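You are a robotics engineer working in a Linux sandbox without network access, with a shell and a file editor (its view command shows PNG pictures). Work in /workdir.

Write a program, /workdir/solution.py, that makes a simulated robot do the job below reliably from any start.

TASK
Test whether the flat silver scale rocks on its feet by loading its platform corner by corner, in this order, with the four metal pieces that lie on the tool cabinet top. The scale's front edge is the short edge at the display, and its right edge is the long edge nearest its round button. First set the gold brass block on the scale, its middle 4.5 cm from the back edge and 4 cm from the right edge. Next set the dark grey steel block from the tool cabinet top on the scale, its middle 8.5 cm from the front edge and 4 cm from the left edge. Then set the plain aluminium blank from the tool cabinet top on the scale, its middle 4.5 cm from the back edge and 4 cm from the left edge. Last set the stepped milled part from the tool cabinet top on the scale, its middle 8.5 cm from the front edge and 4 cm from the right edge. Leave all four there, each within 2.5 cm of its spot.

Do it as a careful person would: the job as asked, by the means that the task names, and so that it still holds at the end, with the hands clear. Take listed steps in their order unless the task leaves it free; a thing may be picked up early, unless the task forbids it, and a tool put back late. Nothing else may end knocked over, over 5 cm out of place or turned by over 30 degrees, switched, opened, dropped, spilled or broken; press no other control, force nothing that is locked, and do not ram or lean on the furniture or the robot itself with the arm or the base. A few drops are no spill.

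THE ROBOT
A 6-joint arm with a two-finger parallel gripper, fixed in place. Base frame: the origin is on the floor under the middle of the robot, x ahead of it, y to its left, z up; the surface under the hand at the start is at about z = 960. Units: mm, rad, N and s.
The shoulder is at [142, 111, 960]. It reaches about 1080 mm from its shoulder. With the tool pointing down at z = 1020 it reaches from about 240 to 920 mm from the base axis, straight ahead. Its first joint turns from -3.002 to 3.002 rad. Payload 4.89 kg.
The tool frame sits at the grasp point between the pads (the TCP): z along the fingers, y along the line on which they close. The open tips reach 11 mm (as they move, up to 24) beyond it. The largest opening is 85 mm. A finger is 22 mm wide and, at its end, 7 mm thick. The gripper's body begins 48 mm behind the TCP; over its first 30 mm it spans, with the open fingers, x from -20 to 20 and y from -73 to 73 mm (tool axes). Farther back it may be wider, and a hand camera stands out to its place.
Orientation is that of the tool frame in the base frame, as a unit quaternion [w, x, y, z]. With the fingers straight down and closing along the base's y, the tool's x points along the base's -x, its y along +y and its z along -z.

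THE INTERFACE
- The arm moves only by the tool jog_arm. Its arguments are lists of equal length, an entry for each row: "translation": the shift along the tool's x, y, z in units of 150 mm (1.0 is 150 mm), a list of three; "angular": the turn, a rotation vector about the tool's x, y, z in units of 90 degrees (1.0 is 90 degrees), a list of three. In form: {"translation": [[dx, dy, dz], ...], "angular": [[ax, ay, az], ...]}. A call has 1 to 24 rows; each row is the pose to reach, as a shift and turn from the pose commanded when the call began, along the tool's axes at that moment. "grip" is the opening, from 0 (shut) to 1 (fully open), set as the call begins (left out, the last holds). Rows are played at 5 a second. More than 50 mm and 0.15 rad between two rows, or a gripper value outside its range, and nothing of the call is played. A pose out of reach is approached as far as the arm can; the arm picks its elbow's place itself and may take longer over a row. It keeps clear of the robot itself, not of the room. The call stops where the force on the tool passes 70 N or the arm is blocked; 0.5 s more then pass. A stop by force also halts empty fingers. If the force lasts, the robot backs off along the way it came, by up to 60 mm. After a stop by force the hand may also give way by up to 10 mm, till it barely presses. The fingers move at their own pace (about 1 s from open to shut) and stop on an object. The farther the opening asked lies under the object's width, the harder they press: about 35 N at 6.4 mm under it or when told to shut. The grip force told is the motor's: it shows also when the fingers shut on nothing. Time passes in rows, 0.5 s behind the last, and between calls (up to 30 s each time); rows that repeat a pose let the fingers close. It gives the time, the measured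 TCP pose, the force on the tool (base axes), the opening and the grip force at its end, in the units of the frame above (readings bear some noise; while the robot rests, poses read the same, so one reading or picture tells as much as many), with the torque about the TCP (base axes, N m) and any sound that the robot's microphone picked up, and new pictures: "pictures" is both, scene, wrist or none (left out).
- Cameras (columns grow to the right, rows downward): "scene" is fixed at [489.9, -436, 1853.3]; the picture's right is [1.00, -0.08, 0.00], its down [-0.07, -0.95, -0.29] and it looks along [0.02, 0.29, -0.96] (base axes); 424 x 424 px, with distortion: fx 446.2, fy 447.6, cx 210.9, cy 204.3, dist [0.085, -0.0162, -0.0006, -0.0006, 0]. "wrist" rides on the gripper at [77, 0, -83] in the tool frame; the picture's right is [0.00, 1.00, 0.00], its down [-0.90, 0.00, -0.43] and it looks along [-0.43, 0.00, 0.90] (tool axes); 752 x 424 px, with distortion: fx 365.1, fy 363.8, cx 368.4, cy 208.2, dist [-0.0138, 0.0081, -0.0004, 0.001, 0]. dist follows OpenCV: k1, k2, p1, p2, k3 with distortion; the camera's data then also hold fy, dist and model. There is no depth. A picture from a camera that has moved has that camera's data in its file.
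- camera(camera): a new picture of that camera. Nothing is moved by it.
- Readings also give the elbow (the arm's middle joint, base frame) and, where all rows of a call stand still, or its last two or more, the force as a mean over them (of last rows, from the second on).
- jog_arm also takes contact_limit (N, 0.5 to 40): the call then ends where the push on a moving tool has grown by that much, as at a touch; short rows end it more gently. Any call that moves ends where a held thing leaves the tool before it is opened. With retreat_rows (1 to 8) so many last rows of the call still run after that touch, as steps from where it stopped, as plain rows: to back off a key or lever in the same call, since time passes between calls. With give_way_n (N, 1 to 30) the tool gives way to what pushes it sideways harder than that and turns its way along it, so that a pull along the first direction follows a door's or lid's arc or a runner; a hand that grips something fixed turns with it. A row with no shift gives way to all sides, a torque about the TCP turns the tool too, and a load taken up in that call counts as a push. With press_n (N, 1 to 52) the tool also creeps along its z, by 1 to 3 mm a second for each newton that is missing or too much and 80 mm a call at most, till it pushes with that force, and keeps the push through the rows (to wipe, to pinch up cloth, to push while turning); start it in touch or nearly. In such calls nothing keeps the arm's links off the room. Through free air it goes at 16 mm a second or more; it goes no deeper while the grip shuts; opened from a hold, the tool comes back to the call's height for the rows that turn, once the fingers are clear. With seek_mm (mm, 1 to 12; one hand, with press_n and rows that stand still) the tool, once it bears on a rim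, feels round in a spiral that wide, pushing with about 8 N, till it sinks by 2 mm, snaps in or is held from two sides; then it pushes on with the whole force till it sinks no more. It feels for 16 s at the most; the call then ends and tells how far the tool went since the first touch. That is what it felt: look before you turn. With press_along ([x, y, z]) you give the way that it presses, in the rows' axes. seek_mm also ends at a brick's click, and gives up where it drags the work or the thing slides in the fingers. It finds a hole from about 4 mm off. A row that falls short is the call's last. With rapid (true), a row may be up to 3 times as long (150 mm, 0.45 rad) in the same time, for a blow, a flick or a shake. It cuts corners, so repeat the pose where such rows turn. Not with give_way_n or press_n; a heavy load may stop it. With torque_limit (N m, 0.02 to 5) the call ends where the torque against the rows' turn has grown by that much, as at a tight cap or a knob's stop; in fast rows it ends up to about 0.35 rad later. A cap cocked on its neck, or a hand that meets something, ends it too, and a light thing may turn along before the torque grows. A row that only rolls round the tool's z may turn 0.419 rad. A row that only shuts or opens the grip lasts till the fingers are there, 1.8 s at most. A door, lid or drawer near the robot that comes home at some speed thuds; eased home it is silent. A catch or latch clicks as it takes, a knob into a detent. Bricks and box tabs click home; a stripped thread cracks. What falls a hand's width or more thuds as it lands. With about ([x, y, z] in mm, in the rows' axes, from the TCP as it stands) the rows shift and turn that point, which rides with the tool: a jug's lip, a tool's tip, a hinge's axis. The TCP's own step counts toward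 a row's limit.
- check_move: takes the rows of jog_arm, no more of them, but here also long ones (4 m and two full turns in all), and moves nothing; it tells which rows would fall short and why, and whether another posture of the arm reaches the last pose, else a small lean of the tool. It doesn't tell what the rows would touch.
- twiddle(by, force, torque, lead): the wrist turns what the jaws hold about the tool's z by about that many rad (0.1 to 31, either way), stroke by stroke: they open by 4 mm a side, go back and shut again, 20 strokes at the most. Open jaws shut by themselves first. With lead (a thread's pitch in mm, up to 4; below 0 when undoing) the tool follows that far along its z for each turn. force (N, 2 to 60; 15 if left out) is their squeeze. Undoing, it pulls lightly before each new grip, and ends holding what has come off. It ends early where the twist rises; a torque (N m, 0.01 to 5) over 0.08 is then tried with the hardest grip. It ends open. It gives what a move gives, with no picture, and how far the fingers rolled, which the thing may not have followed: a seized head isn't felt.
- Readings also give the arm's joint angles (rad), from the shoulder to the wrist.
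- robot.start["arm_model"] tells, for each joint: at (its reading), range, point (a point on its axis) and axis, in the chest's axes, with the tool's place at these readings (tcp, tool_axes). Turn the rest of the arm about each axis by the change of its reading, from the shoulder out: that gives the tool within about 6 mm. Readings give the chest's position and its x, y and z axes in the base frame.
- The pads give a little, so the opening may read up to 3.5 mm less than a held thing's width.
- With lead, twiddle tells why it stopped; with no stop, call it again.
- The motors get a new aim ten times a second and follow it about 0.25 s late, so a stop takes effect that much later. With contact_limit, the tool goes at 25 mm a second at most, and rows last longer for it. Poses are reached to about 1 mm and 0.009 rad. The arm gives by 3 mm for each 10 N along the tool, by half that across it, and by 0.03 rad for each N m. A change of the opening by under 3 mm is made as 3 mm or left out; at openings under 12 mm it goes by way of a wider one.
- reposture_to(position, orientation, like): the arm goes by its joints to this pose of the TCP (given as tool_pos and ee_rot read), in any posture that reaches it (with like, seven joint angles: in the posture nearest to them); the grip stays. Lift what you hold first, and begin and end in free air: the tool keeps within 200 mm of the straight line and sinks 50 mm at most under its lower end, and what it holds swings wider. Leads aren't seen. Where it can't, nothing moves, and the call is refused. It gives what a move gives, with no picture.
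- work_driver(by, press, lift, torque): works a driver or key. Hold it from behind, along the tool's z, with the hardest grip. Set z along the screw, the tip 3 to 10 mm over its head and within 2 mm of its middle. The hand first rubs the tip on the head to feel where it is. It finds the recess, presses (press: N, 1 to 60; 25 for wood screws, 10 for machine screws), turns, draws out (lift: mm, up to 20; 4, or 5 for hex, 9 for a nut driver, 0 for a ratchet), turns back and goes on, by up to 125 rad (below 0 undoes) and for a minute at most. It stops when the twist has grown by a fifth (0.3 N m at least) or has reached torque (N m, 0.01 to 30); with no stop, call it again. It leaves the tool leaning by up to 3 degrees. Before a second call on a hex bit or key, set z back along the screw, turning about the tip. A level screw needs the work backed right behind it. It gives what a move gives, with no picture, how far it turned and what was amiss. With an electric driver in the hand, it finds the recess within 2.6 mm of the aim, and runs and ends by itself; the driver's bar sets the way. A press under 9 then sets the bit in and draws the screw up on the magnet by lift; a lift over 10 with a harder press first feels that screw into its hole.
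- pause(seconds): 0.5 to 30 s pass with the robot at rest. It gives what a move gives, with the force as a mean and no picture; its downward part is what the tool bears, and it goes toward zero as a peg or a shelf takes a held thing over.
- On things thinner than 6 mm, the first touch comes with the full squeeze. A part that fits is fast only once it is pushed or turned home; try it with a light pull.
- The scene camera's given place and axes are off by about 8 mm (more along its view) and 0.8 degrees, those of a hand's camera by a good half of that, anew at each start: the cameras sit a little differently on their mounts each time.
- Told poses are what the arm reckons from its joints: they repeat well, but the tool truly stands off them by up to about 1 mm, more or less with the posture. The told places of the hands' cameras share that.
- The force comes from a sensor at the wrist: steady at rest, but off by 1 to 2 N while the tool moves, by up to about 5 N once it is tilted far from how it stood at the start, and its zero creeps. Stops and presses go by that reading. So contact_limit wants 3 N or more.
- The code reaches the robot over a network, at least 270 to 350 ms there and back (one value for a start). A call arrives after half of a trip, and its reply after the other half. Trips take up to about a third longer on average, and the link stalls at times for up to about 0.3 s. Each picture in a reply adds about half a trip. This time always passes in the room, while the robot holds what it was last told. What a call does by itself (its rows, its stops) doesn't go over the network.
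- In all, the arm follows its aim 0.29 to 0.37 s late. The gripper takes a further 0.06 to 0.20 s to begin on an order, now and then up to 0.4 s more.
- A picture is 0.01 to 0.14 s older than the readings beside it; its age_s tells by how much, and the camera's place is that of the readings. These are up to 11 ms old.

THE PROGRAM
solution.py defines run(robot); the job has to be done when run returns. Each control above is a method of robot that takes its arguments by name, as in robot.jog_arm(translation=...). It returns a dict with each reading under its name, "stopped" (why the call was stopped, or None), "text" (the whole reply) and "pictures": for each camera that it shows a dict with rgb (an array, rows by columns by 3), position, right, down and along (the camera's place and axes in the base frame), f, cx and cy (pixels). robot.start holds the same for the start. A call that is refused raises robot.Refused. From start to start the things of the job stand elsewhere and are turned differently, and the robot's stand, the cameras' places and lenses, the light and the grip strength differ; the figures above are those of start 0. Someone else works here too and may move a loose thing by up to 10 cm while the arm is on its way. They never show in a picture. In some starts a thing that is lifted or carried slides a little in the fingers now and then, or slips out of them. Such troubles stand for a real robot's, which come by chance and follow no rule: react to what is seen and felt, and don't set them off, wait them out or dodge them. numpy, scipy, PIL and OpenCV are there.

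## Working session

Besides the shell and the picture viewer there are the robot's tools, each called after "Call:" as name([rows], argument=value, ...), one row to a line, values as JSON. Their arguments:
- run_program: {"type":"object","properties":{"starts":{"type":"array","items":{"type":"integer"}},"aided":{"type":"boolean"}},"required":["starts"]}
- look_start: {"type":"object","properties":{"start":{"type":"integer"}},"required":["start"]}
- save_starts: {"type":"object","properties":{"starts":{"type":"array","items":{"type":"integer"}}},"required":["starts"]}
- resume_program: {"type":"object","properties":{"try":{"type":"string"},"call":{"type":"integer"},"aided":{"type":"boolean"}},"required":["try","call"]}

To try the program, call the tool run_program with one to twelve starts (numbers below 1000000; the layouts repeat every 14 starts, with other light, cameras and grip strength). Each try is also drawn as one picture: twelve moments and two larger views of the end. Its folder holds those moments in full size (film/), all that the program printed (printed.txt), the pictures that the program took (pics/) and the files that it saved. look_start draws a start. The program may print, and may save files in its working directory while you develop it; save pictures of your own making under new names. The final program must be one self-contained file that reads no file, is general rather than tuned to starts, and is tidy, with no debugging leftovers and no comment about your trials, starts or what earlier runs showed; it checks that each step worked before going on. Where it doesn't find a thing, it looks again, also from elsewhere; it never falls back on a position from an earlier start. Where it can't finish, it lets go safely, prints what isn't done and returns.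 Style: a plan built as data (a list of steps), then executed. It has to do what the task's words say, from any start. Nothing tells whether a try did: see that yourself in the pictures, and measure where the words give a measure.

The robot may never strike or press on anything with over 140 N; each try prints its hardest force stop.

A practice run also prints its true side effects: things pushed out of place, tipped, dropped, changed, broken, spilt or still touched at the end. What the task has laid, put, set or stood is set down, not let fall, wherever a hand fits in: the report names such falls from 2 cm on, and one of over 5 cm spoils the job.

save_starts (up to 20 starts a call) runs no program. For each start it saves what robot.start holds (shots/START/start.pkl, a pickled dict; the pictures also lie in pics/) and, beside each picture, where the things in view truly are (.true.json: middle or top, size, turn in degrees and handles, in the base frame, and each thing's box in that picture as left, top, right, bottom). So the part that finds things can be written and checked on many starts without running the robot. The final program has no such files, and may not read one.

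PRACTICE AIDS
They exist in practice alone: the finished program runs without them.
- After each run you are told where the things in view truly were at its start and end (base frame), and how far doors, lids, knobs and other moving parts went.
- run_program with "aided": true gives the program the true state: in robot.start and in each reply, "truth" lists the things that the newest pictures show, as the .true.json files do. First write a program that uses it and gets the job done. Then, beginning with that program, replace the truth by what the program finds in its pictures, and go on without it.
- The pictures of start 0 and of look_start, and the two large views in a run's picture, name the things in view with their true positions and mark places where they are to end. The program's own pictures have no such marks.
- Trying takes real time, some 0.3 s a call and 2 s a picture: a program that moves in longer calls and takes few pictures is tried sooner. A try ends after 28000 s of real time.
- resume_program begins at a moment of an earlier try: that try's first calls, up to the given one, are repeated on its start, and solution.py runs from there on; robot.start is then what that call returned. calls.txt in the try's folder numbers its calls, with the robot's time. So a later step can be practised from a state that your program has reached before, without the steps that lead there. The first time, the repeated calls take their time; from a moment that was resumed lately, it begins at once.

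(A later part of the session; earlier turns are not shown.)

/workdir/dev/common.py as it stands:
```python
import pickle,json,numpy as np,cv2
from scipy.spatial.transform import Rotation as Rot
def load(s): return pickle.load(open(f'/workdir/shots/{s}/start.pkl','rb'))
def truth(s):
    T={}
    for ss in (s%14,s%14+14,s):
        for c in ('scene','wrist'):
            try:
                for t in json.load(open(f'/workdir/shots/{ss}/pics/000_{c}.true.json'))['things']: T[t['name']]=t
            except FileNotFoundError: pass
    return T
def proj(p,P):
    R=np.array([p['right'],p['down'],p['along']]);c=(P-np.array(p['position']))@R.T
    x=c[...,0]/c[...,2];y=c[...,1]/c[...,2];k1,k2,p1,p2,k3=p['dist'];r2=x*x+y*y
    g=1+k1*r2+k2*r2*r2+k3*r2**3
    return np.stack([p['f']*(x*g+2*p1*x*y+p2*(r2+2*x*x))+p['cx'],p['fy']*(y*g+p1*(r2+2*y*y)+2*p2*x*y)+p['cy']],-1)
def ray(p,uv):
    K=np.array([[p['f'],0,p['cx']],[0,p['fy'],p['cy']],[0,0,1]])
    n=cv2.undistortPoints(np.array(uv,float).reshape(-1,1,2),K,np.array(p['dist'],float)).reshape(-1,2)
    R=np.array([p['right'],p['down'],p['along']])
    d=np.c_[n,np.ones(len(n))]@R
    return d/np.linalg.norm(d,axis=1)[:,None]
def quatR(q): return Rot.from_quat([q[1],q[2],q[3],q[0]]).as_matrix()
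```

View /workdir/dev/o.png

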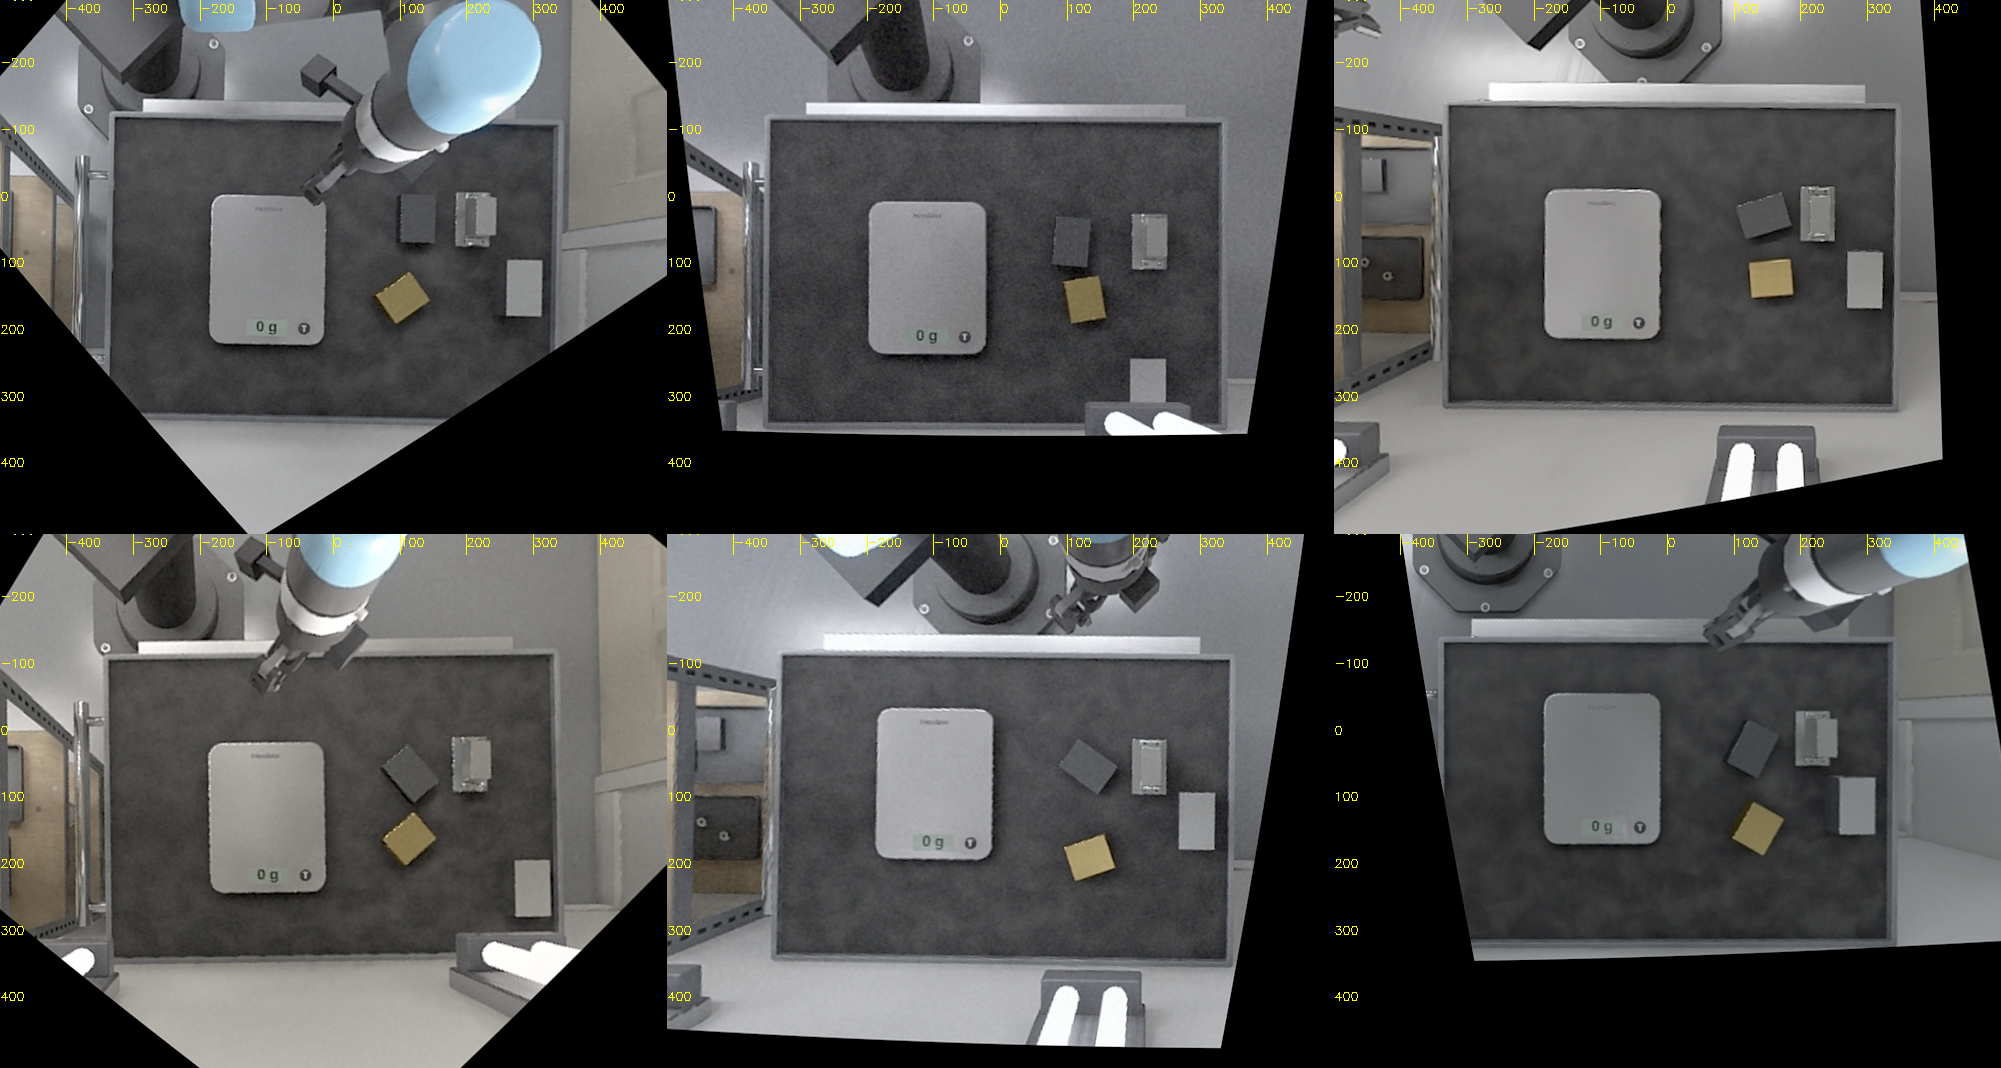

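```bash
cd /workdir; cat > dev/mv.py <<'E'
import numpy as np, cv2, pickle
from scipy.spatial.transform import Rotation as Rot
def quatR(q): return Rot.from_quat([q[1],q[2],q[3],q[0]]).as_matrix()
DOWN=np.diag([-1.,1,-1])
def ori(yaw,lean=0):
    return Rot.from_euler('z',yaw,degrees=True).as_matrix()@Rot.from_euler('y',-lean,degrees=True).as_matrix()@DOWN
class Arm:
    def __init__(s,robot): s.r=robot; s.st=robot.start; s.log=[robot.start]
    @property
    def p(s): return np.array(s.st['tool_pos'])
    @property
    def R(s): return quatR(s.st['ee_rot'])
    def go(s,p,R=None,step=40,**kw):
        p=np.array(p,float); R=s.R if R is None else R
        while True:
            d=s.R.T@(p-s.p); w=Rot.from_matrix(s.R.T@R).as_rotvec()
            n=max(1,int(np.ceil(max(np.linalg.norm(d)/step,np.linalg.norm(w)/.14))))
            m=min(n,23); f=np.arange(1,m+1)/n; f=np.r_[f,f[-1]]
            k=dict(kw)
            if m<n: k.pop('pictures',None)
            s.st=s.r.jog_arm(translation=(f[:,None]*d/150).tolist(),angular=(f[:,None]*w/(np.pi/2)).tolist(),**k)
            s.log.append(s.st)
            print(s.st['text'].replace('\n',' | '))
            if m==n or s.st['stopped']: return s.st
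E
cat dev/mv.py > solution.py; cat >> solution.py <<'E'
def run(robot):
    a=Arm(robot)
    print(robot.start['truth'])
    a.go([560,-200,1250],ori(-45,0),pictures='both')
    a.go([600,-150,1250],ori(-45,45),pictures='wrist')
    a.go([520,-300,1250],ori(-20,55),pictures='wrist')
    a.go([650,-20,1250],ori(-60,55),pictures='wrist')
    a.go([776,-103,1100],ori(-45,0),pictures='both')
    a.go([790,-117,1040],ori(-45,-10),pictures='wrist')
    a.go([776,-103,1040],ori(20,0),pictures='wrist')
    a.go([776,-103,1040],ori(45,20),pictures='wrist')
    a.go([700,-190,1100],ori(0,0),pictures='wrist',grip=0.0)
    a.go([560,-300,1150],ori(0,0),pictures='both',grip=1.0)
    pickle.dump(a.log,open('log.pkl','wb'))
E
```

```text
(no output)
```

Call:
run_program(starts=[1], aided=true)

```text
start 1: the program ran to its end; ended at 26 s after 10 calls; force stops 0; side effects: none; picture: runs/002_start1/film.png
truly, at the start (base frame, mm): brass block middle [768.0, -234.0, 972.0], turned 55.0 degrees; parts scale pan top [572.0, -360.0, 978.0], turned 45.0 degrees; steel block middle [695.0, -188.0, 970.0], turned 41.0 degrees; aluminium blank middle [918.0, -260.0, 980.0], turned 45.0 degrees; unchecked part middle [776.0, -103.0, 980.0], turned 45.0 degrees
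truly, at the end (base frame, mm): brass block middle [768.0, -234.0, 972.0], turned 55.0 degrees; parts scale pan top [572.0, -360.0, 978.0], turned 45.0 degrees; steel block middle [695.0, -188.0, 970.0], turned 41.0 degrees; aluminium blank middle [918.0, -260.0, 980.0], turned 45.0 degrees; unchecked part middle [776.0, -103.0, 980.0], turned 45.0 degrees; parts scale middle [585.0, -373.0, 969.0], turned 45.0 degrees; parts scale tare button middle [684.0, -395.0, 979.0], slid to -0.0 (shut 0.0, open 2.0); top tool cabinet drawer middle [579.0, -226.0, 872.0], slid to 0.0 (shut 0.0, open 375.0)
truly, parts that move: parts scale tare button slides from 0 (shut) to 2 (open) mm: -0 at the start, -0 to -0 on the way, -0 at the end; top tool cabinet drawer slides from 0 (shut) to 375 (open) mm: 0 at the start, 0 to 0 on the way, 0 at the end
t angles: [-0.328, 0.539, 0.0, 0.988, 1.531, 1.569, 0.454] | elbow: [269.1, -64.0, 1325.0] | joints allow a turn about the tool's z of: [2.618, -3.491] | chest position: [-0.0, 0.1, 960.2] | chest axes: [[1.0, -0.0001, 0.0], [0.0001, 1.0, 0.0], [0.0, 0.0, 1.0]]
t: 15.4 | tool_pos: [790.0, -117.0, 1039.9] | ee_rot: [-0.083, 0.382, 0.92, 0.035] | contact_force: [0.6, 1.3, -0.3] | moment: [-0.17, 0.09, 0.05] | grip_width: 85.1 | grasp_force: 0.1 | joint angles: [-0.367, 0.695, 0.0, 0.857, 1.388, 1.496, 0.415] | elbow: [317.1, -90.9, 1285.9] | joints allow a turn about the tool's z of: [2.618, -3.491] | chest position: [-0.0, 0.1, 960.2] | chest axes: [[1.0, -0.0001, 0.0], [0.0001, 1.0, 0.0], [0.0, 0.0, 1.0]]
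t: 18.6 | tool_pos: [776.1, -103.3, 1040.1] | ee_rot: [0.002, -0.172, 0.985, -0.003] | contact_force: [0.4, -0.4, -0.1] | moment: [0.04, 0.06, 0.0] | grip_width: 85.1 | grasp_force: 0.0 | joint angles: [-0.328, 0.545, 0.0, 1.133, 1.682, 1.576, -0.674] | elbow: [270.9, -64.1, 1323.1] | joints allow a turn about the tool's z of: [3.665, -2.269] | chest position: [-0.0, 0.1, 960.2] | chest axes: [[1.0, 0.0, 0.0], [0.0, 1.0, 0.0], [0.0, 0.0, 1.0]]
t: 20.8 | tool_pos: [775.7, -103.0, 1039.9] | ee_rot: [0.16, -0.377, 0.91, 0.066] | contact_force: [0.2, 0.4, -1.1] | moment: [-0.01, -0.01, -0.02] | grip_width: 85.1 | grasp_force: 0.1 | joint angles: [-0.44, 0.443, 0.0, 1.356, 1.922, 1.243, -1.204] | elbow: [228.2, -70.9, 1344.0] | joints allow a turn about the tool's z of: [4.189, -1.745] | chest position: [-0.0, 0.1, 960.2] | chest axes: [[1.0, 0.0, 0.0], [0.0, 1.0, 0.0], [0.0, 0.0, 1.0]]
t: 23.5 | tool_pos: [700.4, -189.8, 1099.4] | ee_rot: [0.0, -0.002, 1.0, 0.002] | contact_force: [0.5, 0.6, -0.1] | moment: [-0.09, 0.05, 0.0] | grip_width: 0.0 | grasp_force: 20.9 | joint angles: [-0.49, 0.393, 0.0, 1.206, 1.597, 1.569, -0.494] | elbow: [207.1, -71.1, 1353.0] | joints allow a turn about the tool's z of: [3.491, -2.443] | chest position: [-0.0, 0.1, 960.2] | chest axes: [[1.0, 0.0, 0.0], [0.0, 1.0, 0.0], [0.0, 0.0, 1.0]]
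t: 25.9 | tool_pos: [560.2, -300.0, 1150.5] | ee_rot: [0.0, 0.001, 1.0, -0.001] | contact_force: [0.6, 0.5, 0.5] | moment: [-0.07, 0.09, -0.01] | grip_width: 85.1 | grasp_force: 0.1 | joint angles: [-0.771, 0.18, 0.0, 1.356, 1.536, 1.573, -0.77] | elbow: [119.0, -48.3, 1377.9] | joints allow a turn about the tool's z of: [3.84, -2.269] | chest position: [-0.0, 0.1, 960.2] | chest axes: [[1.0, -0.0001, 0.0], [0.0001, 1.0, 0.0], [0.0, 0.0, 1.0]]
```

```bash
cd /workdir; ls -R runs/002_start1 | head -70; cat runs/002_start1/calls.txt | cut -c1-200; python3 -c "
import pickle,cv2,numpy as np
L=pickle.load(open('runs/002_start1/log.pkl','rb'))
print(L[1].keys())
ims=[l['pictures']['wrist']['rgb'] for l in L[1:]]
ims=[(255*(i/255.)**.7).astype(np.uint8) for i in ims]
cv2.imwrite('dev/o.png',np.vstack([np.hstack(ims[0:2]),np.hstack(ims[2:4])])[...,::-1])
cv2.imwrite('dev/o2.png',np.vstack([np.hstack(ims[4:6]),np.hstack(ims[6:8]),np.hstack(ims[8:10])])[...,::-1])
"
```

```text
runs/002_start1:
calls.txt
film
film.png
log.pkl
pics
printed.txt
solution.py

runs/002_start1/film:
00_0s.png
01_2s.png
02_2s.png
03_8s.png
04_8s.png
05_14s.png
06_14s.png
07_19s.png
08_19s.png
09_26s.png
10_26s.png
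11_26s.png

runs/002_start1/pics:
000_scene.json
000_scene.png
000_wrist.json
000_wrist.png
001_scene.json
001_scene.png
001_wrist.json
001_wrist.png
002_wrist.json
002_wrist.png
003_wrist.json
003_wrist.png
005_wrist.json
005_wrist.png
006_scene.json
006_scene.png
006_wrist.json
006_wrist.png
007_wrist.json
007_wrist.png
008_wrist.json
008_wrist.png
010_wrist.json
010_wrist.png
011_wrist.json
011_wrist.png
012_scene.json
012_scene.png
012_wrist.json
012_wrist.png
1 2.5 s jog_arm
2 5.2 s jog_arm
3 7.6 s jog_arm
4 10.5 s jog_arm
5 13.5 s jog_arm
6 15.4 s jog_arm
7 18.6 s jog_arm
8 20.8 s jog_arm
9 23.5 s jog_arm
10 25.9 s jog_arm
dict_keys(['stopped', 'text', 't', 'tool_pos', 'ee_rot', 'contact_force', 'moment', 'grip_width', 'grasp_force', 'joint angles', 'elbow', "joints allow a turn about the tool's z of", 'chest position', 'chest axes', 'truth', 'pictures'])
```

View /workdir/dev/o.png

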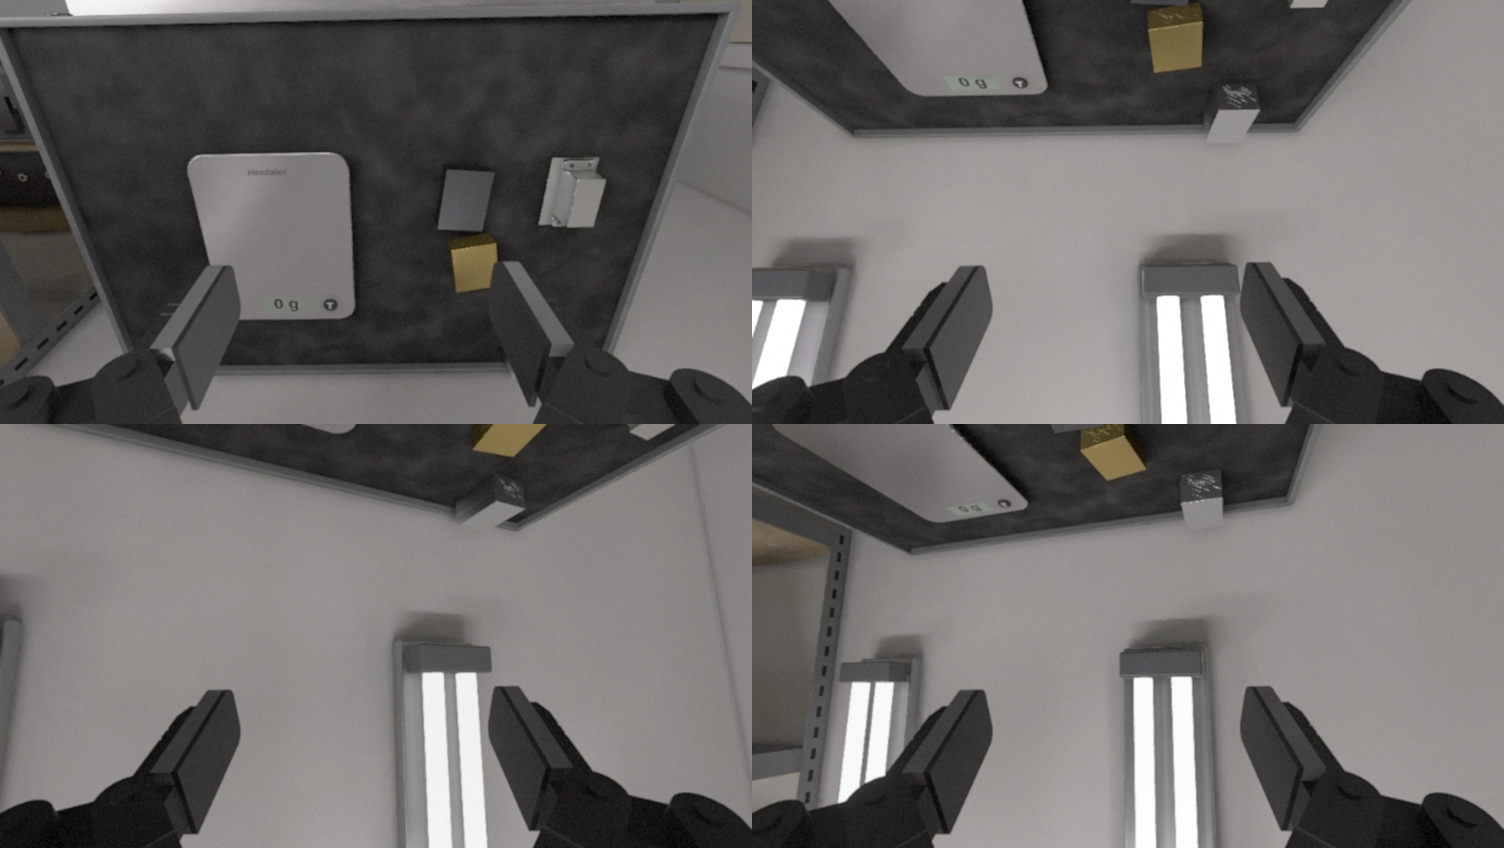

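View /workdir/dev/o2.png

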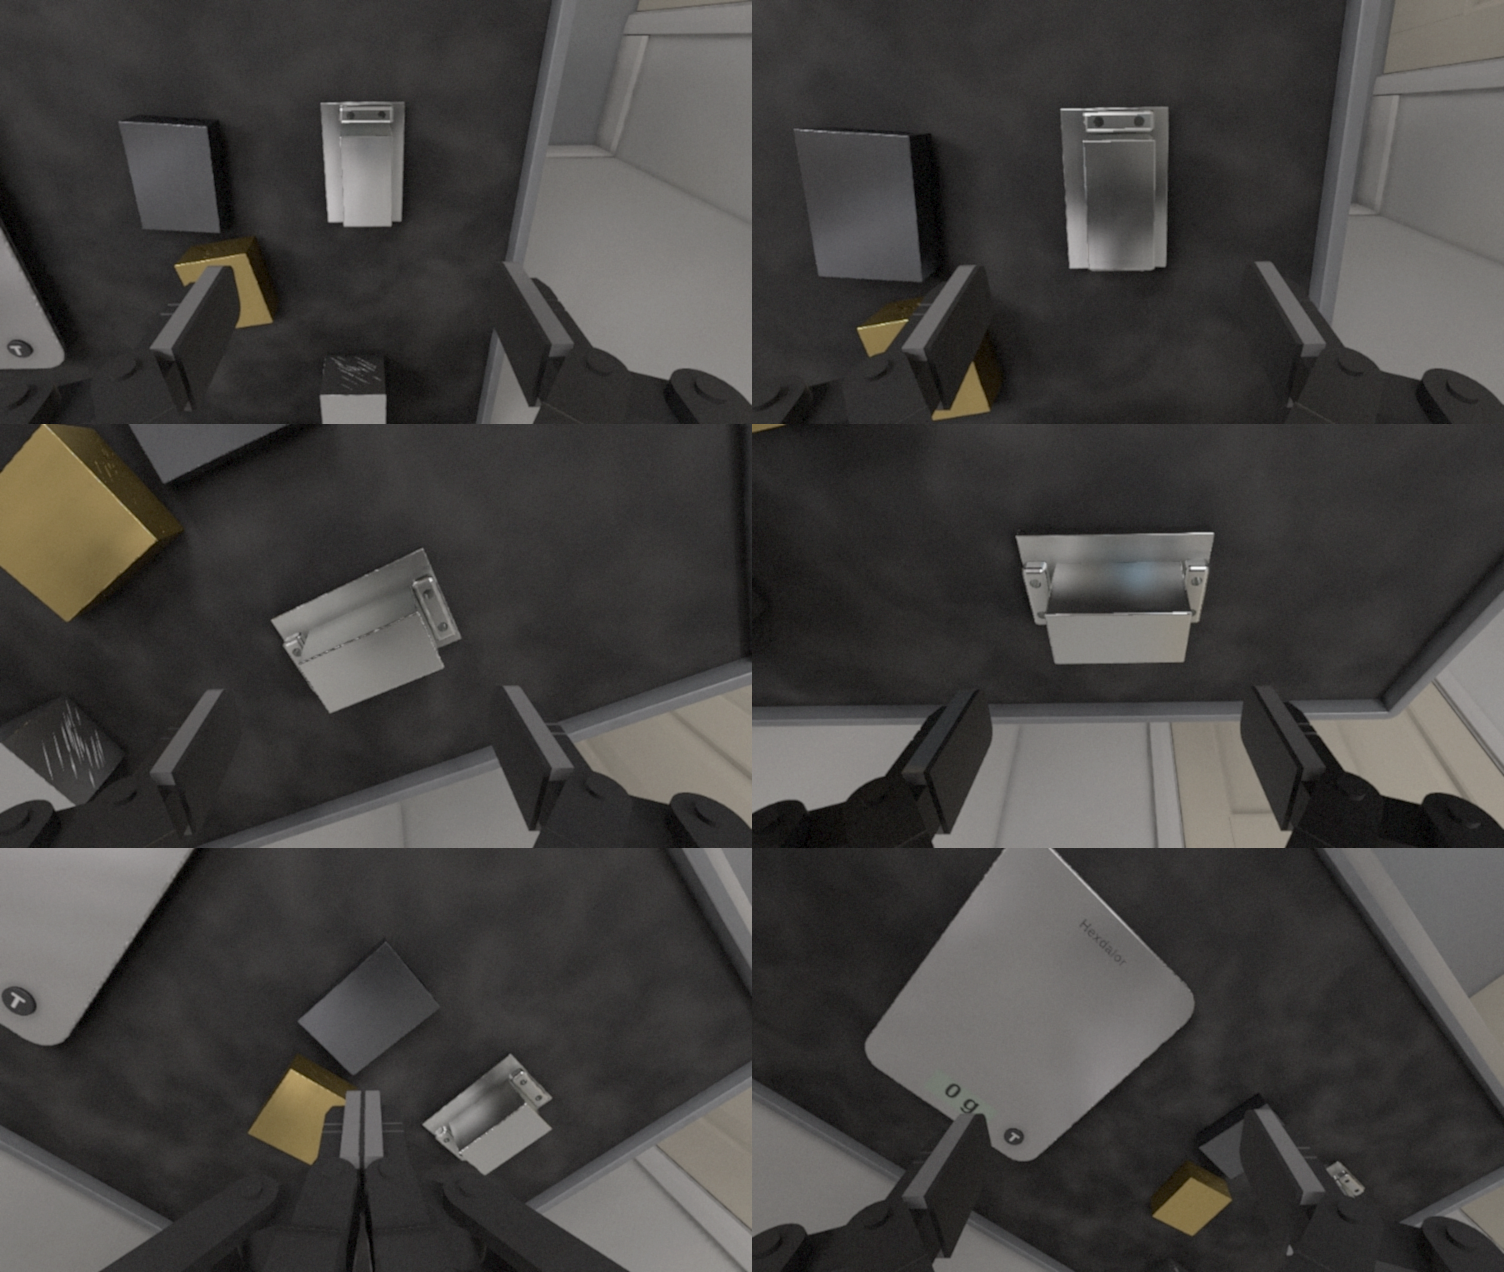

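View /workdir/runs/002_start1/film.png

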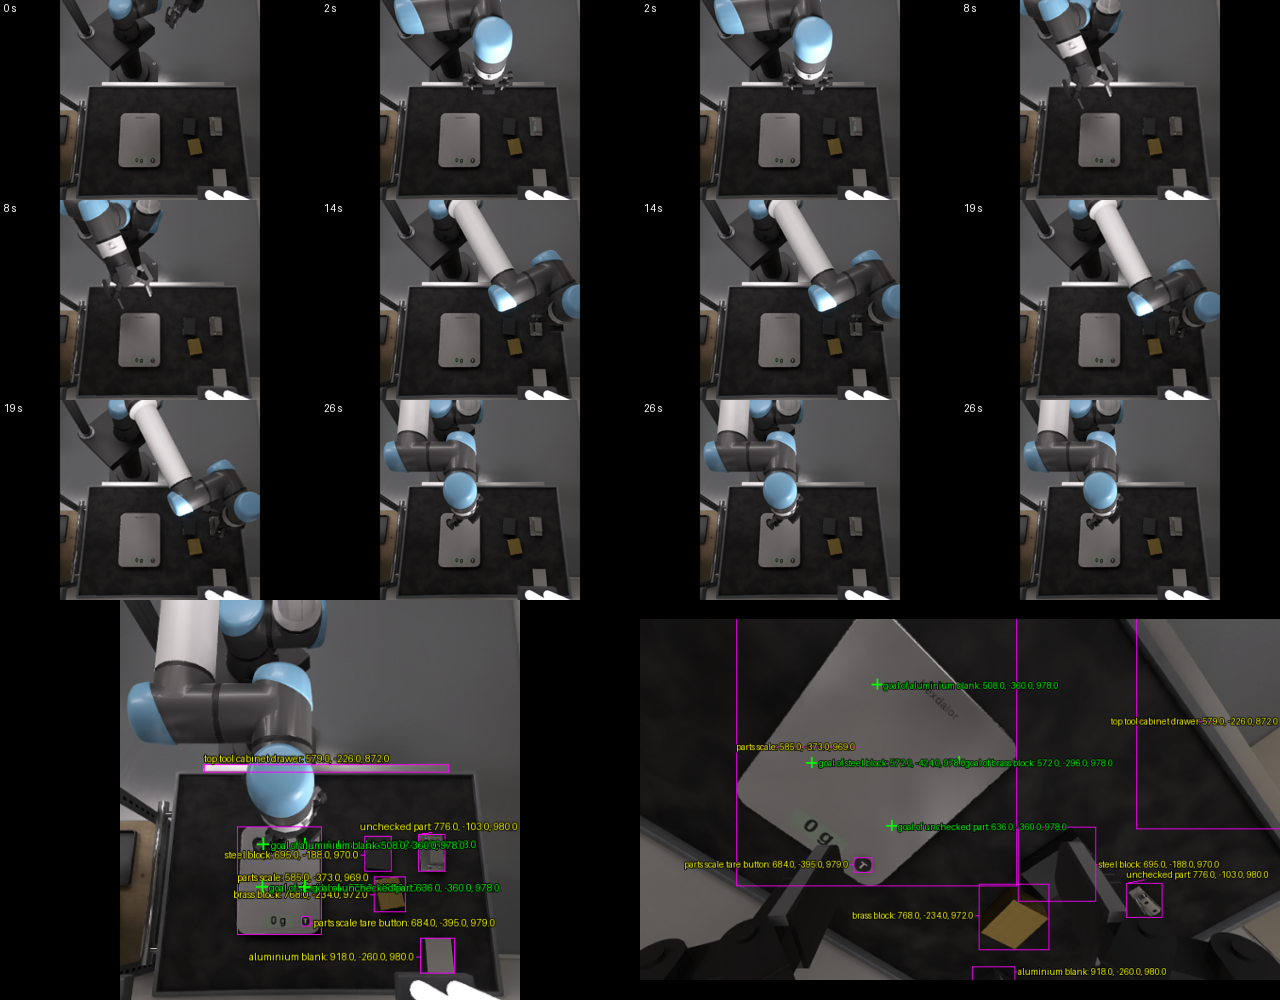

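```bash
cd /workdir/dev; cat > t2.py <<'E'
from common import *
np.set_printoptions(precision=1,suppress=True)
L=pickle.load(open('../runs/002_start1/log.pkl','rb'))
W=[l['pictures']['wrist'] for l in L]
c=np.array([579,-226,960.]);u=np.array([1,1,0])/2**.5;v=np.array([1,-1,0])/2**.5
def tri(obs):
    A=np.zeros((3,3));b=np.zeros(3)
    for i,uv in obs:
        d=ray(W[i],uv)[0];M=np.eye(3)-np.outer(d,d);A+=M;b+=M@W[i]['position']
    P=np.linalg.solve(A,b); return np.array([(P-c)@u,(P-c)@v,P[2]]),[np.linalg.norm(proj(W[i],P)-uv).round(1).item() for i,uv in obs]
print('lampL',tri([(2,(391,266)),(3,(407,221)),(4,(369,231))]))
print('lampR',tri([(2,(485,266)),(3,(491,223)),(4,(451,229))]))
print('lamp wall L',tri([(2,(388,264)),(3,(394,217))]))
print('lamp2 R',tri([(2,(82,272)),(4,(142,242))]))
print('rim back right',tri([(2,(546,131)),(3,(514,106)),(4,(541,79))]))
print('rim back left',tri([(2,(102,137)),(4,(161,130)),(1,(128,373))]))
print('boss',tri([(6,(332,141)),(8,(439,189)),(7,(420,190)),(5,(342,136))]))
print('boss',tri([(6,(404,140)),(8,(432,237)),(7,(443,243)),(5,(393,136))]))
print('boss',tri([(6,(336,269)),(8,(295,190)),(7,(299,240)),(5,(344,226))]))
print('boss',tri([(6,(401,269)),(8,(304,239)),(7,(330,288)),(5,(391,226))]))
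print('base',tri([(6,(309,108)),(8,(462,108)),(7,(423,125)),(5,(321,102))]))
print('base',tri([(6,(318,268)),(8,(265,111)),(7,(272,195)),(5,(328,222))]))
print('base',tri([(6,(416,106)),(7,(460,214)),(5,(405,101))]))
P=np.array([776,-103,960.]);print((P-c)@u,(P-c)@v)
P=np.array([918,-260,960.]);print((P-c)@u,(P-c)@v)
im=np.hstack([cv2.resize(W[8]['rgb'][90:260,240:490],None,fx=3,fy=3,interpolation=cv2.INTER_CUBIC),cv2.resize(W[7]['rgb'][120:290,250:480],None,fx=3,fy=3,interpolation=cv2.INTER_CUBIC)])
cv2.imwrite('o.png',(255*(im/255.)**.6).astype(np.uint8)[...,::-1])
E
python3 t2.py
```

```text
lampL (array([  94.1,  292.4, 1177.3]), [3.7, 1.4, 2.3])
lampR (array([ 205.7,  269.4, 1179.2]), [1.1, 1.6, 2.4])
lamp wall L (array([  95.8,  331. , 1166.1]), [1.1, 1.1])
lamp2 R (array([-205.3,  197.3, 1198.2]), [0.7, 0.4])
rim back right (array([339.2, 335.8, 959. ]), [1.4, 0.7, 0.9])
rim back left (array([-332.4,  326.1,  972.5]), [2.3, 2.1, 4.4])
boss (array([214.1,  24.4, 994.2]), [5.0, 6.8, 1.4, 2.3])
boss (array([240.9,  24.2, 993.9]), [4.5, 4.7, 2.8, 1.9])
boss (array([213.6,  76.8, 995.5]), [3.4, 4.0, 1.5, 1.0])
boss (array([240.8,  77. , 995.2]), [3.3, 4.0, 1.6, 1.2])
base (array([200.4,  12.6, 961.1]), [5.0, 6.9, 2.7, 2.4])
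base (array([200.9,  91.2, 963.2]), [2.9, 4.3, 1.3, 0.8])
base (array([249.5,  11.4, 959.7]), [3.7, 4.2, 0.8])
226.2741699796952 52.32590180780451
215.66756826189697 263.7508293825822
```

View /workdir/dev/o.png

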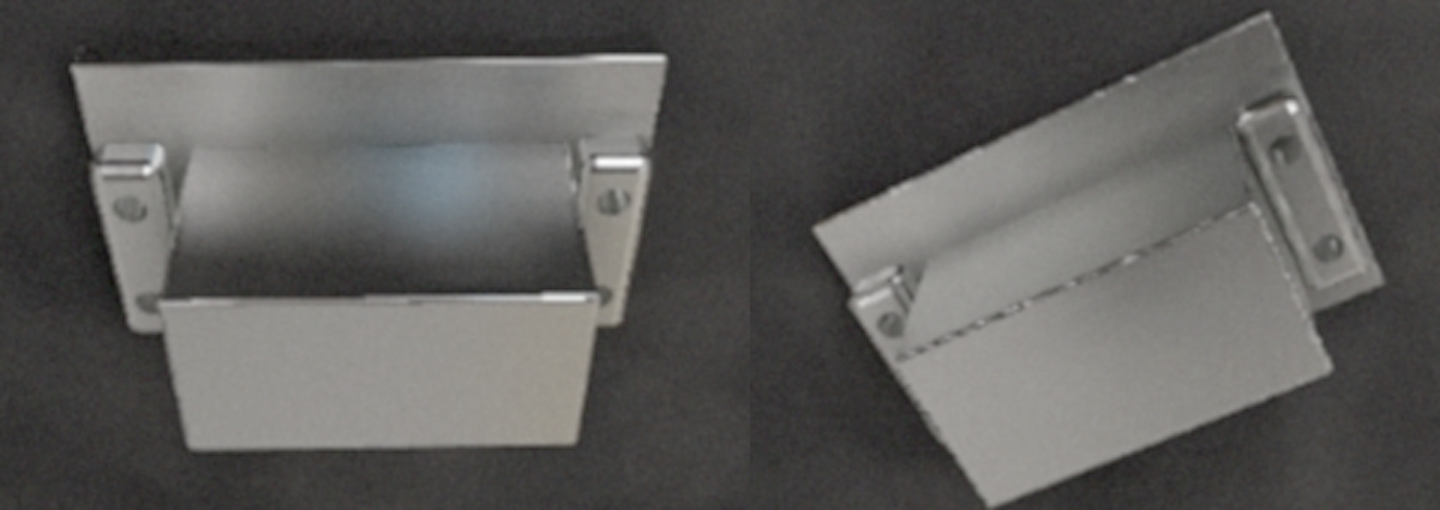

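```bash
cd /workdir/dev; cat > p1_model.py <<'E'
"""Load the four corners of the flat scale with the four metal pieces, in order.

Lengths are in mm and angles in rad, in the robot's base frame unless said otherwise.
"""
import itertools
from dataclasses import dataclass, replace

import cv2
import numpy as np
from scipy import ndimage, optimize, sparse
from scipy.sparse import csgraph
from scipy.spatial.transform import Rotation

# ---------------------------------------------------------------- the things

TOP_Z = 960.0                       # the mat on the tool cabinet
MAT_HALF = (332.0, 222.0)           # inside the rim
RIM_WIDTH, RIM_HEIGHT = 8.0, 14.0
LAMP_DEPTH, LAMP_OVER_TOP = 70.0, 205.0   # the lamps on the wall behind the cabinet
UP = np.array([0.0, 0.0, 1.0])


@dataclass(frozen=True)
class Shape:
    """Boxes (middle, half size) round the middle of a thing; a piece is held by its first box."""
    name: str
    size: tuple
    boxes: tuple
    look: str


def block(name, size, look):
    return Shape(name, size, (((0.0, 0.0, 0.0), tuple(s / 2 for s in size)),), look)


BRASS = block("brass block", (50.0, 60.0, 25.0), "gold")
STEEL = block("steel block", (50.0, 70.0, 20.0), "dark")
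BLANK = block("aluminium blank", (50.0, 80.0, 40.0), "light")
STEPPED = Shape("stepped milled part", (50.0, 80.0, 39.0),
                (((0.0, 0.0, 2.5), (13.5, 26.5, 17.0)),
                 ((0.0, 0.0, -17.0), (25.0, 40.0, 2.5)),
                 ((0.0, 0.0, -11.0), (15.0, 39.0, 3.5))), "polished")
PIECES = (BRASS, BLANK, STEPPED, STEEL)

# The scale's x points to its right edge and its y to its back edge.
SCALE = block("scale", (170.0, 220.0, 18.0), "light")
SCALE_CORNER_RADIUS = 18.0
BUTTON_AT, BUTTON_RADIUS = (55.0, -86.0), 9.0
PLATFORM_Z = TOP_Z + SCALE.size[2]


def cabinet_shape():
    """The cabinet's rim, with the wall and its lamps on the +y side; the origin is on the mat."""
    (a, b), w, h = MAT_HALF, RIM_WIDTH / 2, RIM_HEIGHT / 2
    rim = [((s * (a + w), 0.0, h), (w, b + 2 * w, h)) for s in (-1, 1)]
    rim += [((0.0, s * (b + w), h), (a + 2 * w, w, h)) for s in (-1, 1)]
    wall = ((0.0, b + 2 * w + 100, 500.0), (1000.0, 100.0, 600.0))
    lamps = ((0.0, b + 2 * w, LAMP_OVER_TOP + 400), (1000.0, LAMP_DEPTH, 400.0))
    return Shape("tool cabinet", (2 * a, 2 * b, 0.0), (*rim, wall, lamps), "mat")


CABINET = cabinet_shape()


# ---------------------------------------------------------------- geometry

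def turn(vector):
    return cv2.Rodrigues(np.asarray(vector, float))[0]


def turn_z(angle):
    return turn(UP * angle)


def turn_vector(matrix):
    return Rotation.from_matrix(matrix).as_rotvec()


def wrap(angle):
    return (angle + np.pi) % (2 * np.pi) - np.pi


def unit(vector):
    return vector / np.maximum(np.linalg.norm(vector, axis=-1, keepdims=True), 1e-9)


@dataclass(frozen=True, eq=False)
class Pose:
    p: np.ndarray
    R: np.ndarray

    def __matmul__(self, other):
        return Pose(self.to_world(other.p), self.R @ other.R)

    def inverse(self):
        return Pose(-self.p @ self.R, self.R.T)

    def to_world(self, points):
        return np.asarray(points, float) @ self.R.T + self.p

    def to_local(self, points):
        return (points - self.p) @ self.R

    def shifted(self, by):
        return Pose(self.p + by, self.R)

    def backed(self, distance):
        return self.shifted(-distance * self.R[:, 2])

    @property
    def yaw(self):
        return np.arctan2(self.R[1, 0], self.R[0, 0])


@dataclass(frozen=True, eq=False)
class Body:
    shape: Shape
    pose: Pose

    def distance(self, points, boxes=slice(None)):
        """Signed distance of each point from the body."""
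        local = self.pose.to_local(points)
        nearest = np.full(local.shape[:-1], np.inf)
        for middle, half in self.shape.boxes[boxes]:
            out = np.abs(local - middle) - half
            gap = np.linalg.norm(np.maximum(out, 0), axis=-1) + np.minimum(out.max(-1), 0)
            nearest = np.minimum(nearest, gap)
        return nearest

    def corners(self):
        signs = np.array(list(itertools.product((-1, 1), repeat=3)))
        return self.pose.to_world(np.vstack([m + signs * h for m, h in self.shape.boxes]))


def standing(shape, xy, yaw, floor):
    return Body(shape, Pose(np.array([xy[0], xy[1], floor + shape.size[2] / 2]), turn_z(yaw)))


def box_points(low, high, step):
    """Points on the faces of a box."""
    axes = [np.linspace(a, b, int(np.ceil(abs(b - a) / step)) + 1) for a, b in zip(low, high)]
    grid = np.stack(np.meshgrid(*axes, indexing="ij"), -1)
    on_face = np.ones(grid.shape[:3], bool)
    on_face[1:-1, 1:-1, 1:-1] = False
    return grid[on_face]


def shape_points(shape, step=8.0):
    return np.vstack([box_points(np.subtract(m, h), np.add(m, h), step) for m, h in shape.boxes])


# ---------------------------------------------------------------- the hand

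FULL_OPENING = 85.0
FINGERS_DOWN = np.diag([-1.0, 1.0, -1.0])


def hand_axes(heading, lean=0.0):
    """Tool axes with the camera looking towards the heading and the fingers leaning that way."""
    return turn_z(heading) @ turn([0.0, -lean, 0.0]) @ FINGERS_DOWN


def tip_reach(opening):
    """How far the finger tips stand beyond the TCP; they swing forward as they close."""
    return 11.0 + 0.95 * (np.sqrt(57.0 ** 2 - (opening / 2 - 5.0) ** 2) - 43.0)


def finger_boxes(opening):
    """The fingers as boxes (low corner, high corner) in the tool frame."""
    inner, tip = opening / 2, tip_reach(opening)
    boxes = []
    for side in (-1, 1):
        boxes.append(((-11, side * inner, tip - 38), (11, side * (inner + 7.5), tip)))
        boxes.append(((-14, side * inner, tip - 58), (14, side * (inner + 20), tip - 32)))
    return boxes


HAND_BODY = np.vstack([box_points((-20, -73, -78), (20, 73, -48), 12),
                       box_points((-38, -60, -145), (38, 60, -78), 20),
                       box_points((62, -20, -118), (106, 20, -74), 11),
                       box_points((-45, -45, -300), (45, 45, -145), 30)])


def hand_points(*openings):
    fingers = [box_points(*box, 5.5) for opening in openings for box in finger_boxes(opening)]
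    return np.vstack([*fingers, HAND_BODY])


def clearance(points, bodies):
    return min((body.distance(points).min() for body in bodies), default=np.inf)


class Kinematics:
    """The arm's joints, to tell which poses it reaches without changing its posture."""

    ELBOW, LEAST_BEND, JOINT_MARGIN = 3, 0.27, 0.2

    def __init__(self, start):
        model, chest = start["arm_model"], np.array(start["chest position"])
        self.home = np.array(model["at"])
        self.axes = np.array(model["axis"])
        self.points = np.array(model["point"]) + chest
        self.tool = Pose(np.array(model["tcp"]) + chest, np.array(model["tool_axes"]).T)
        self.live = np.linalg.norm(self.axes, axis=1) > 0.5
        self.limits = np.array(model["range"]) + [self.JOINT_MARGIN, -self.JOINT_MARGIN]
        self.limits[self.ELBOW, 0] = self.LEAST_BEND

    def forward(self, joints):
        chain = Pose(np.zeros(3), np.eye(3))
        axes, points = [], []
        for axis, point, angle in zip(self.axes, self.points, joints - self.home):
            axes.append(chain.R @ axis)
            points.append(chain.to_world(point))
            swing = turn(axis * angle)
            chain = chain @ Pose(point - swing @ point, swing)
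        return chain @ self.tool, np.array(axes), np.array(points)

    def reaches(self, pose):
        joints = self.home.copy()
        joints[0] += wrap(self.bearing(pose.p) - self.bearing(self.tool.p))
        joints[-1] = wrap(joints[0] - self.heading(pose))
        for _ in range(40):
            tool, axes, points = self.forward(joints)
            miss = np.r_[(pose.p - tool.p) / 400, cv2.Rodrigues(pose.R @ tool.R.T)[0].ravel()]
            if np.linalg.norm(miss) < 1e-3:
                inside = (joints > self.limits[:, 0]) & (joints < self.limits[:, 1])
                return bool(inside[self.live].all())
            jacobian = np.c_[np.cross(axes, tool.p - points) / 400, axes].T
            step = jacobian.T @ np.linalg.solve(jacobian @ jacobian.T + 1e-4 * np.eye(6), miss)
            joints += step * min(1.0, 0.3 / np.abs(step).max())
        return False

    def bearing(self, point):
        """About the first joint's angle with the tool over this point."""
        x, y = point[:2] - self.points[0, :2]
        return np.arctan2(y, x) - np.arcsin(min(1.0, 135.0 / np.hypot(x, y)))

    def heading(self, pose):
        """The tool's turn about the vertical, counted so that it never passes the wrist's stop."""
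        bearing = self.bearing(pose.p)
        return bearing + wrap(np.arctan2(-pose.R[0, 1], pose.R[1, 1]) - bearing)

    def between(self, a, b, share):
        from_heading, to_heading = self.heading(a), self.heading(b)
        from_tilt, to_tilt = turn_z(-from_heading) @ a.R, turn_z(-to_heading) @ b.R
        tilt = from_tilt @ turn(share * turn_vector(from_tilt.T @ to_tilt))
        heading = from_heading + share * (to_heading - from_heading)
        return Pose(a.p + share * (b.p - a.p), turn_z(heading) @ tilt)
E
cat > t3.py <<'E'
from p1_model import *
from common import load
import time
K=Kinematics(load(1))
t=time.time()
for xy in [(969,-152),(918,-260),(931,-167),(853,-53),(1010,-130)]:
    print(xy,[(l,K.reaches(Pose(np.array([*xy,995.]),hand_axes(-np.pi/4,np.radians(l))))) for l in (0,10,15,20,25,30,35,40)])
print(time.time()-t,[round(float(tip_reach(w)),1) for w in (85,70,60,50,27,0)],len(hand_points(50,70)))
import pickle
from common import quatR
for l in pickle.load(open('../runs/002_start1/log.pkl','rb'))[1:]:
    f=K.forward(np.array(l['joint angles']))[0]; P=Pose(np.array(l['tool_pos']),quatR(l['ee_rot']))
    print((f.p-P.p).round(1),round(l['joint angles'][0]-K.bearing(P.p),2),round(l['joint angles'][6]-(K.bearing(P.p)-K.heading(P)),2),K.reaches(P))
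E
python3 t3.py
```

```text
(969, -152) [(0, False), (10, False), (15, True), (20, True), (25, True), (30, True), (35, True), (40, True)]
(918, -260) [(0, False), (10, True), (15, True), (20, True), (25, True), (30, True), (35, True), (40, True)]
(931, -167) [(0, False), (10, True), (15, True), (20, True), (25, True), (30, True), (35, True), (40, True)]
(853, -53) [(0, True), (10, True), (15, True), (20, True), (25, True), (30, True), (35, True), (40, True)]
(1010, -130) [(0, False), (10, False), (15, False), (20, False), (25, True), (30, True), (35, True), (40, True)]
0.42853212356567383 [10.9, 16.2, 18.8, 20.9, 23.7, 24.1] 1536
[ 0.2  0.3 -0. ] 0.0 0.0 True
[-0.1 -0.4  1.1] 0.12 0.01 True
[0.1 0.2 0.7] -0.26 -0.0 True
[-0.2  0.5  0.9] 0.3 0.04 True
[-0.   0.8  0.4] 0.0 0.0 True
[-0.2 -0.5 -0.4] -0.02 -0.03 True
[-0.2 -0.  -0.1] 0.0 0.0 True
[0.1 0.3 0.4] -0.11 -0.09 True
[-0.   0.7  0.1] 0.0 0.0 True
[ 0.   0.1 -0.6] 0.0 0.0 True
```

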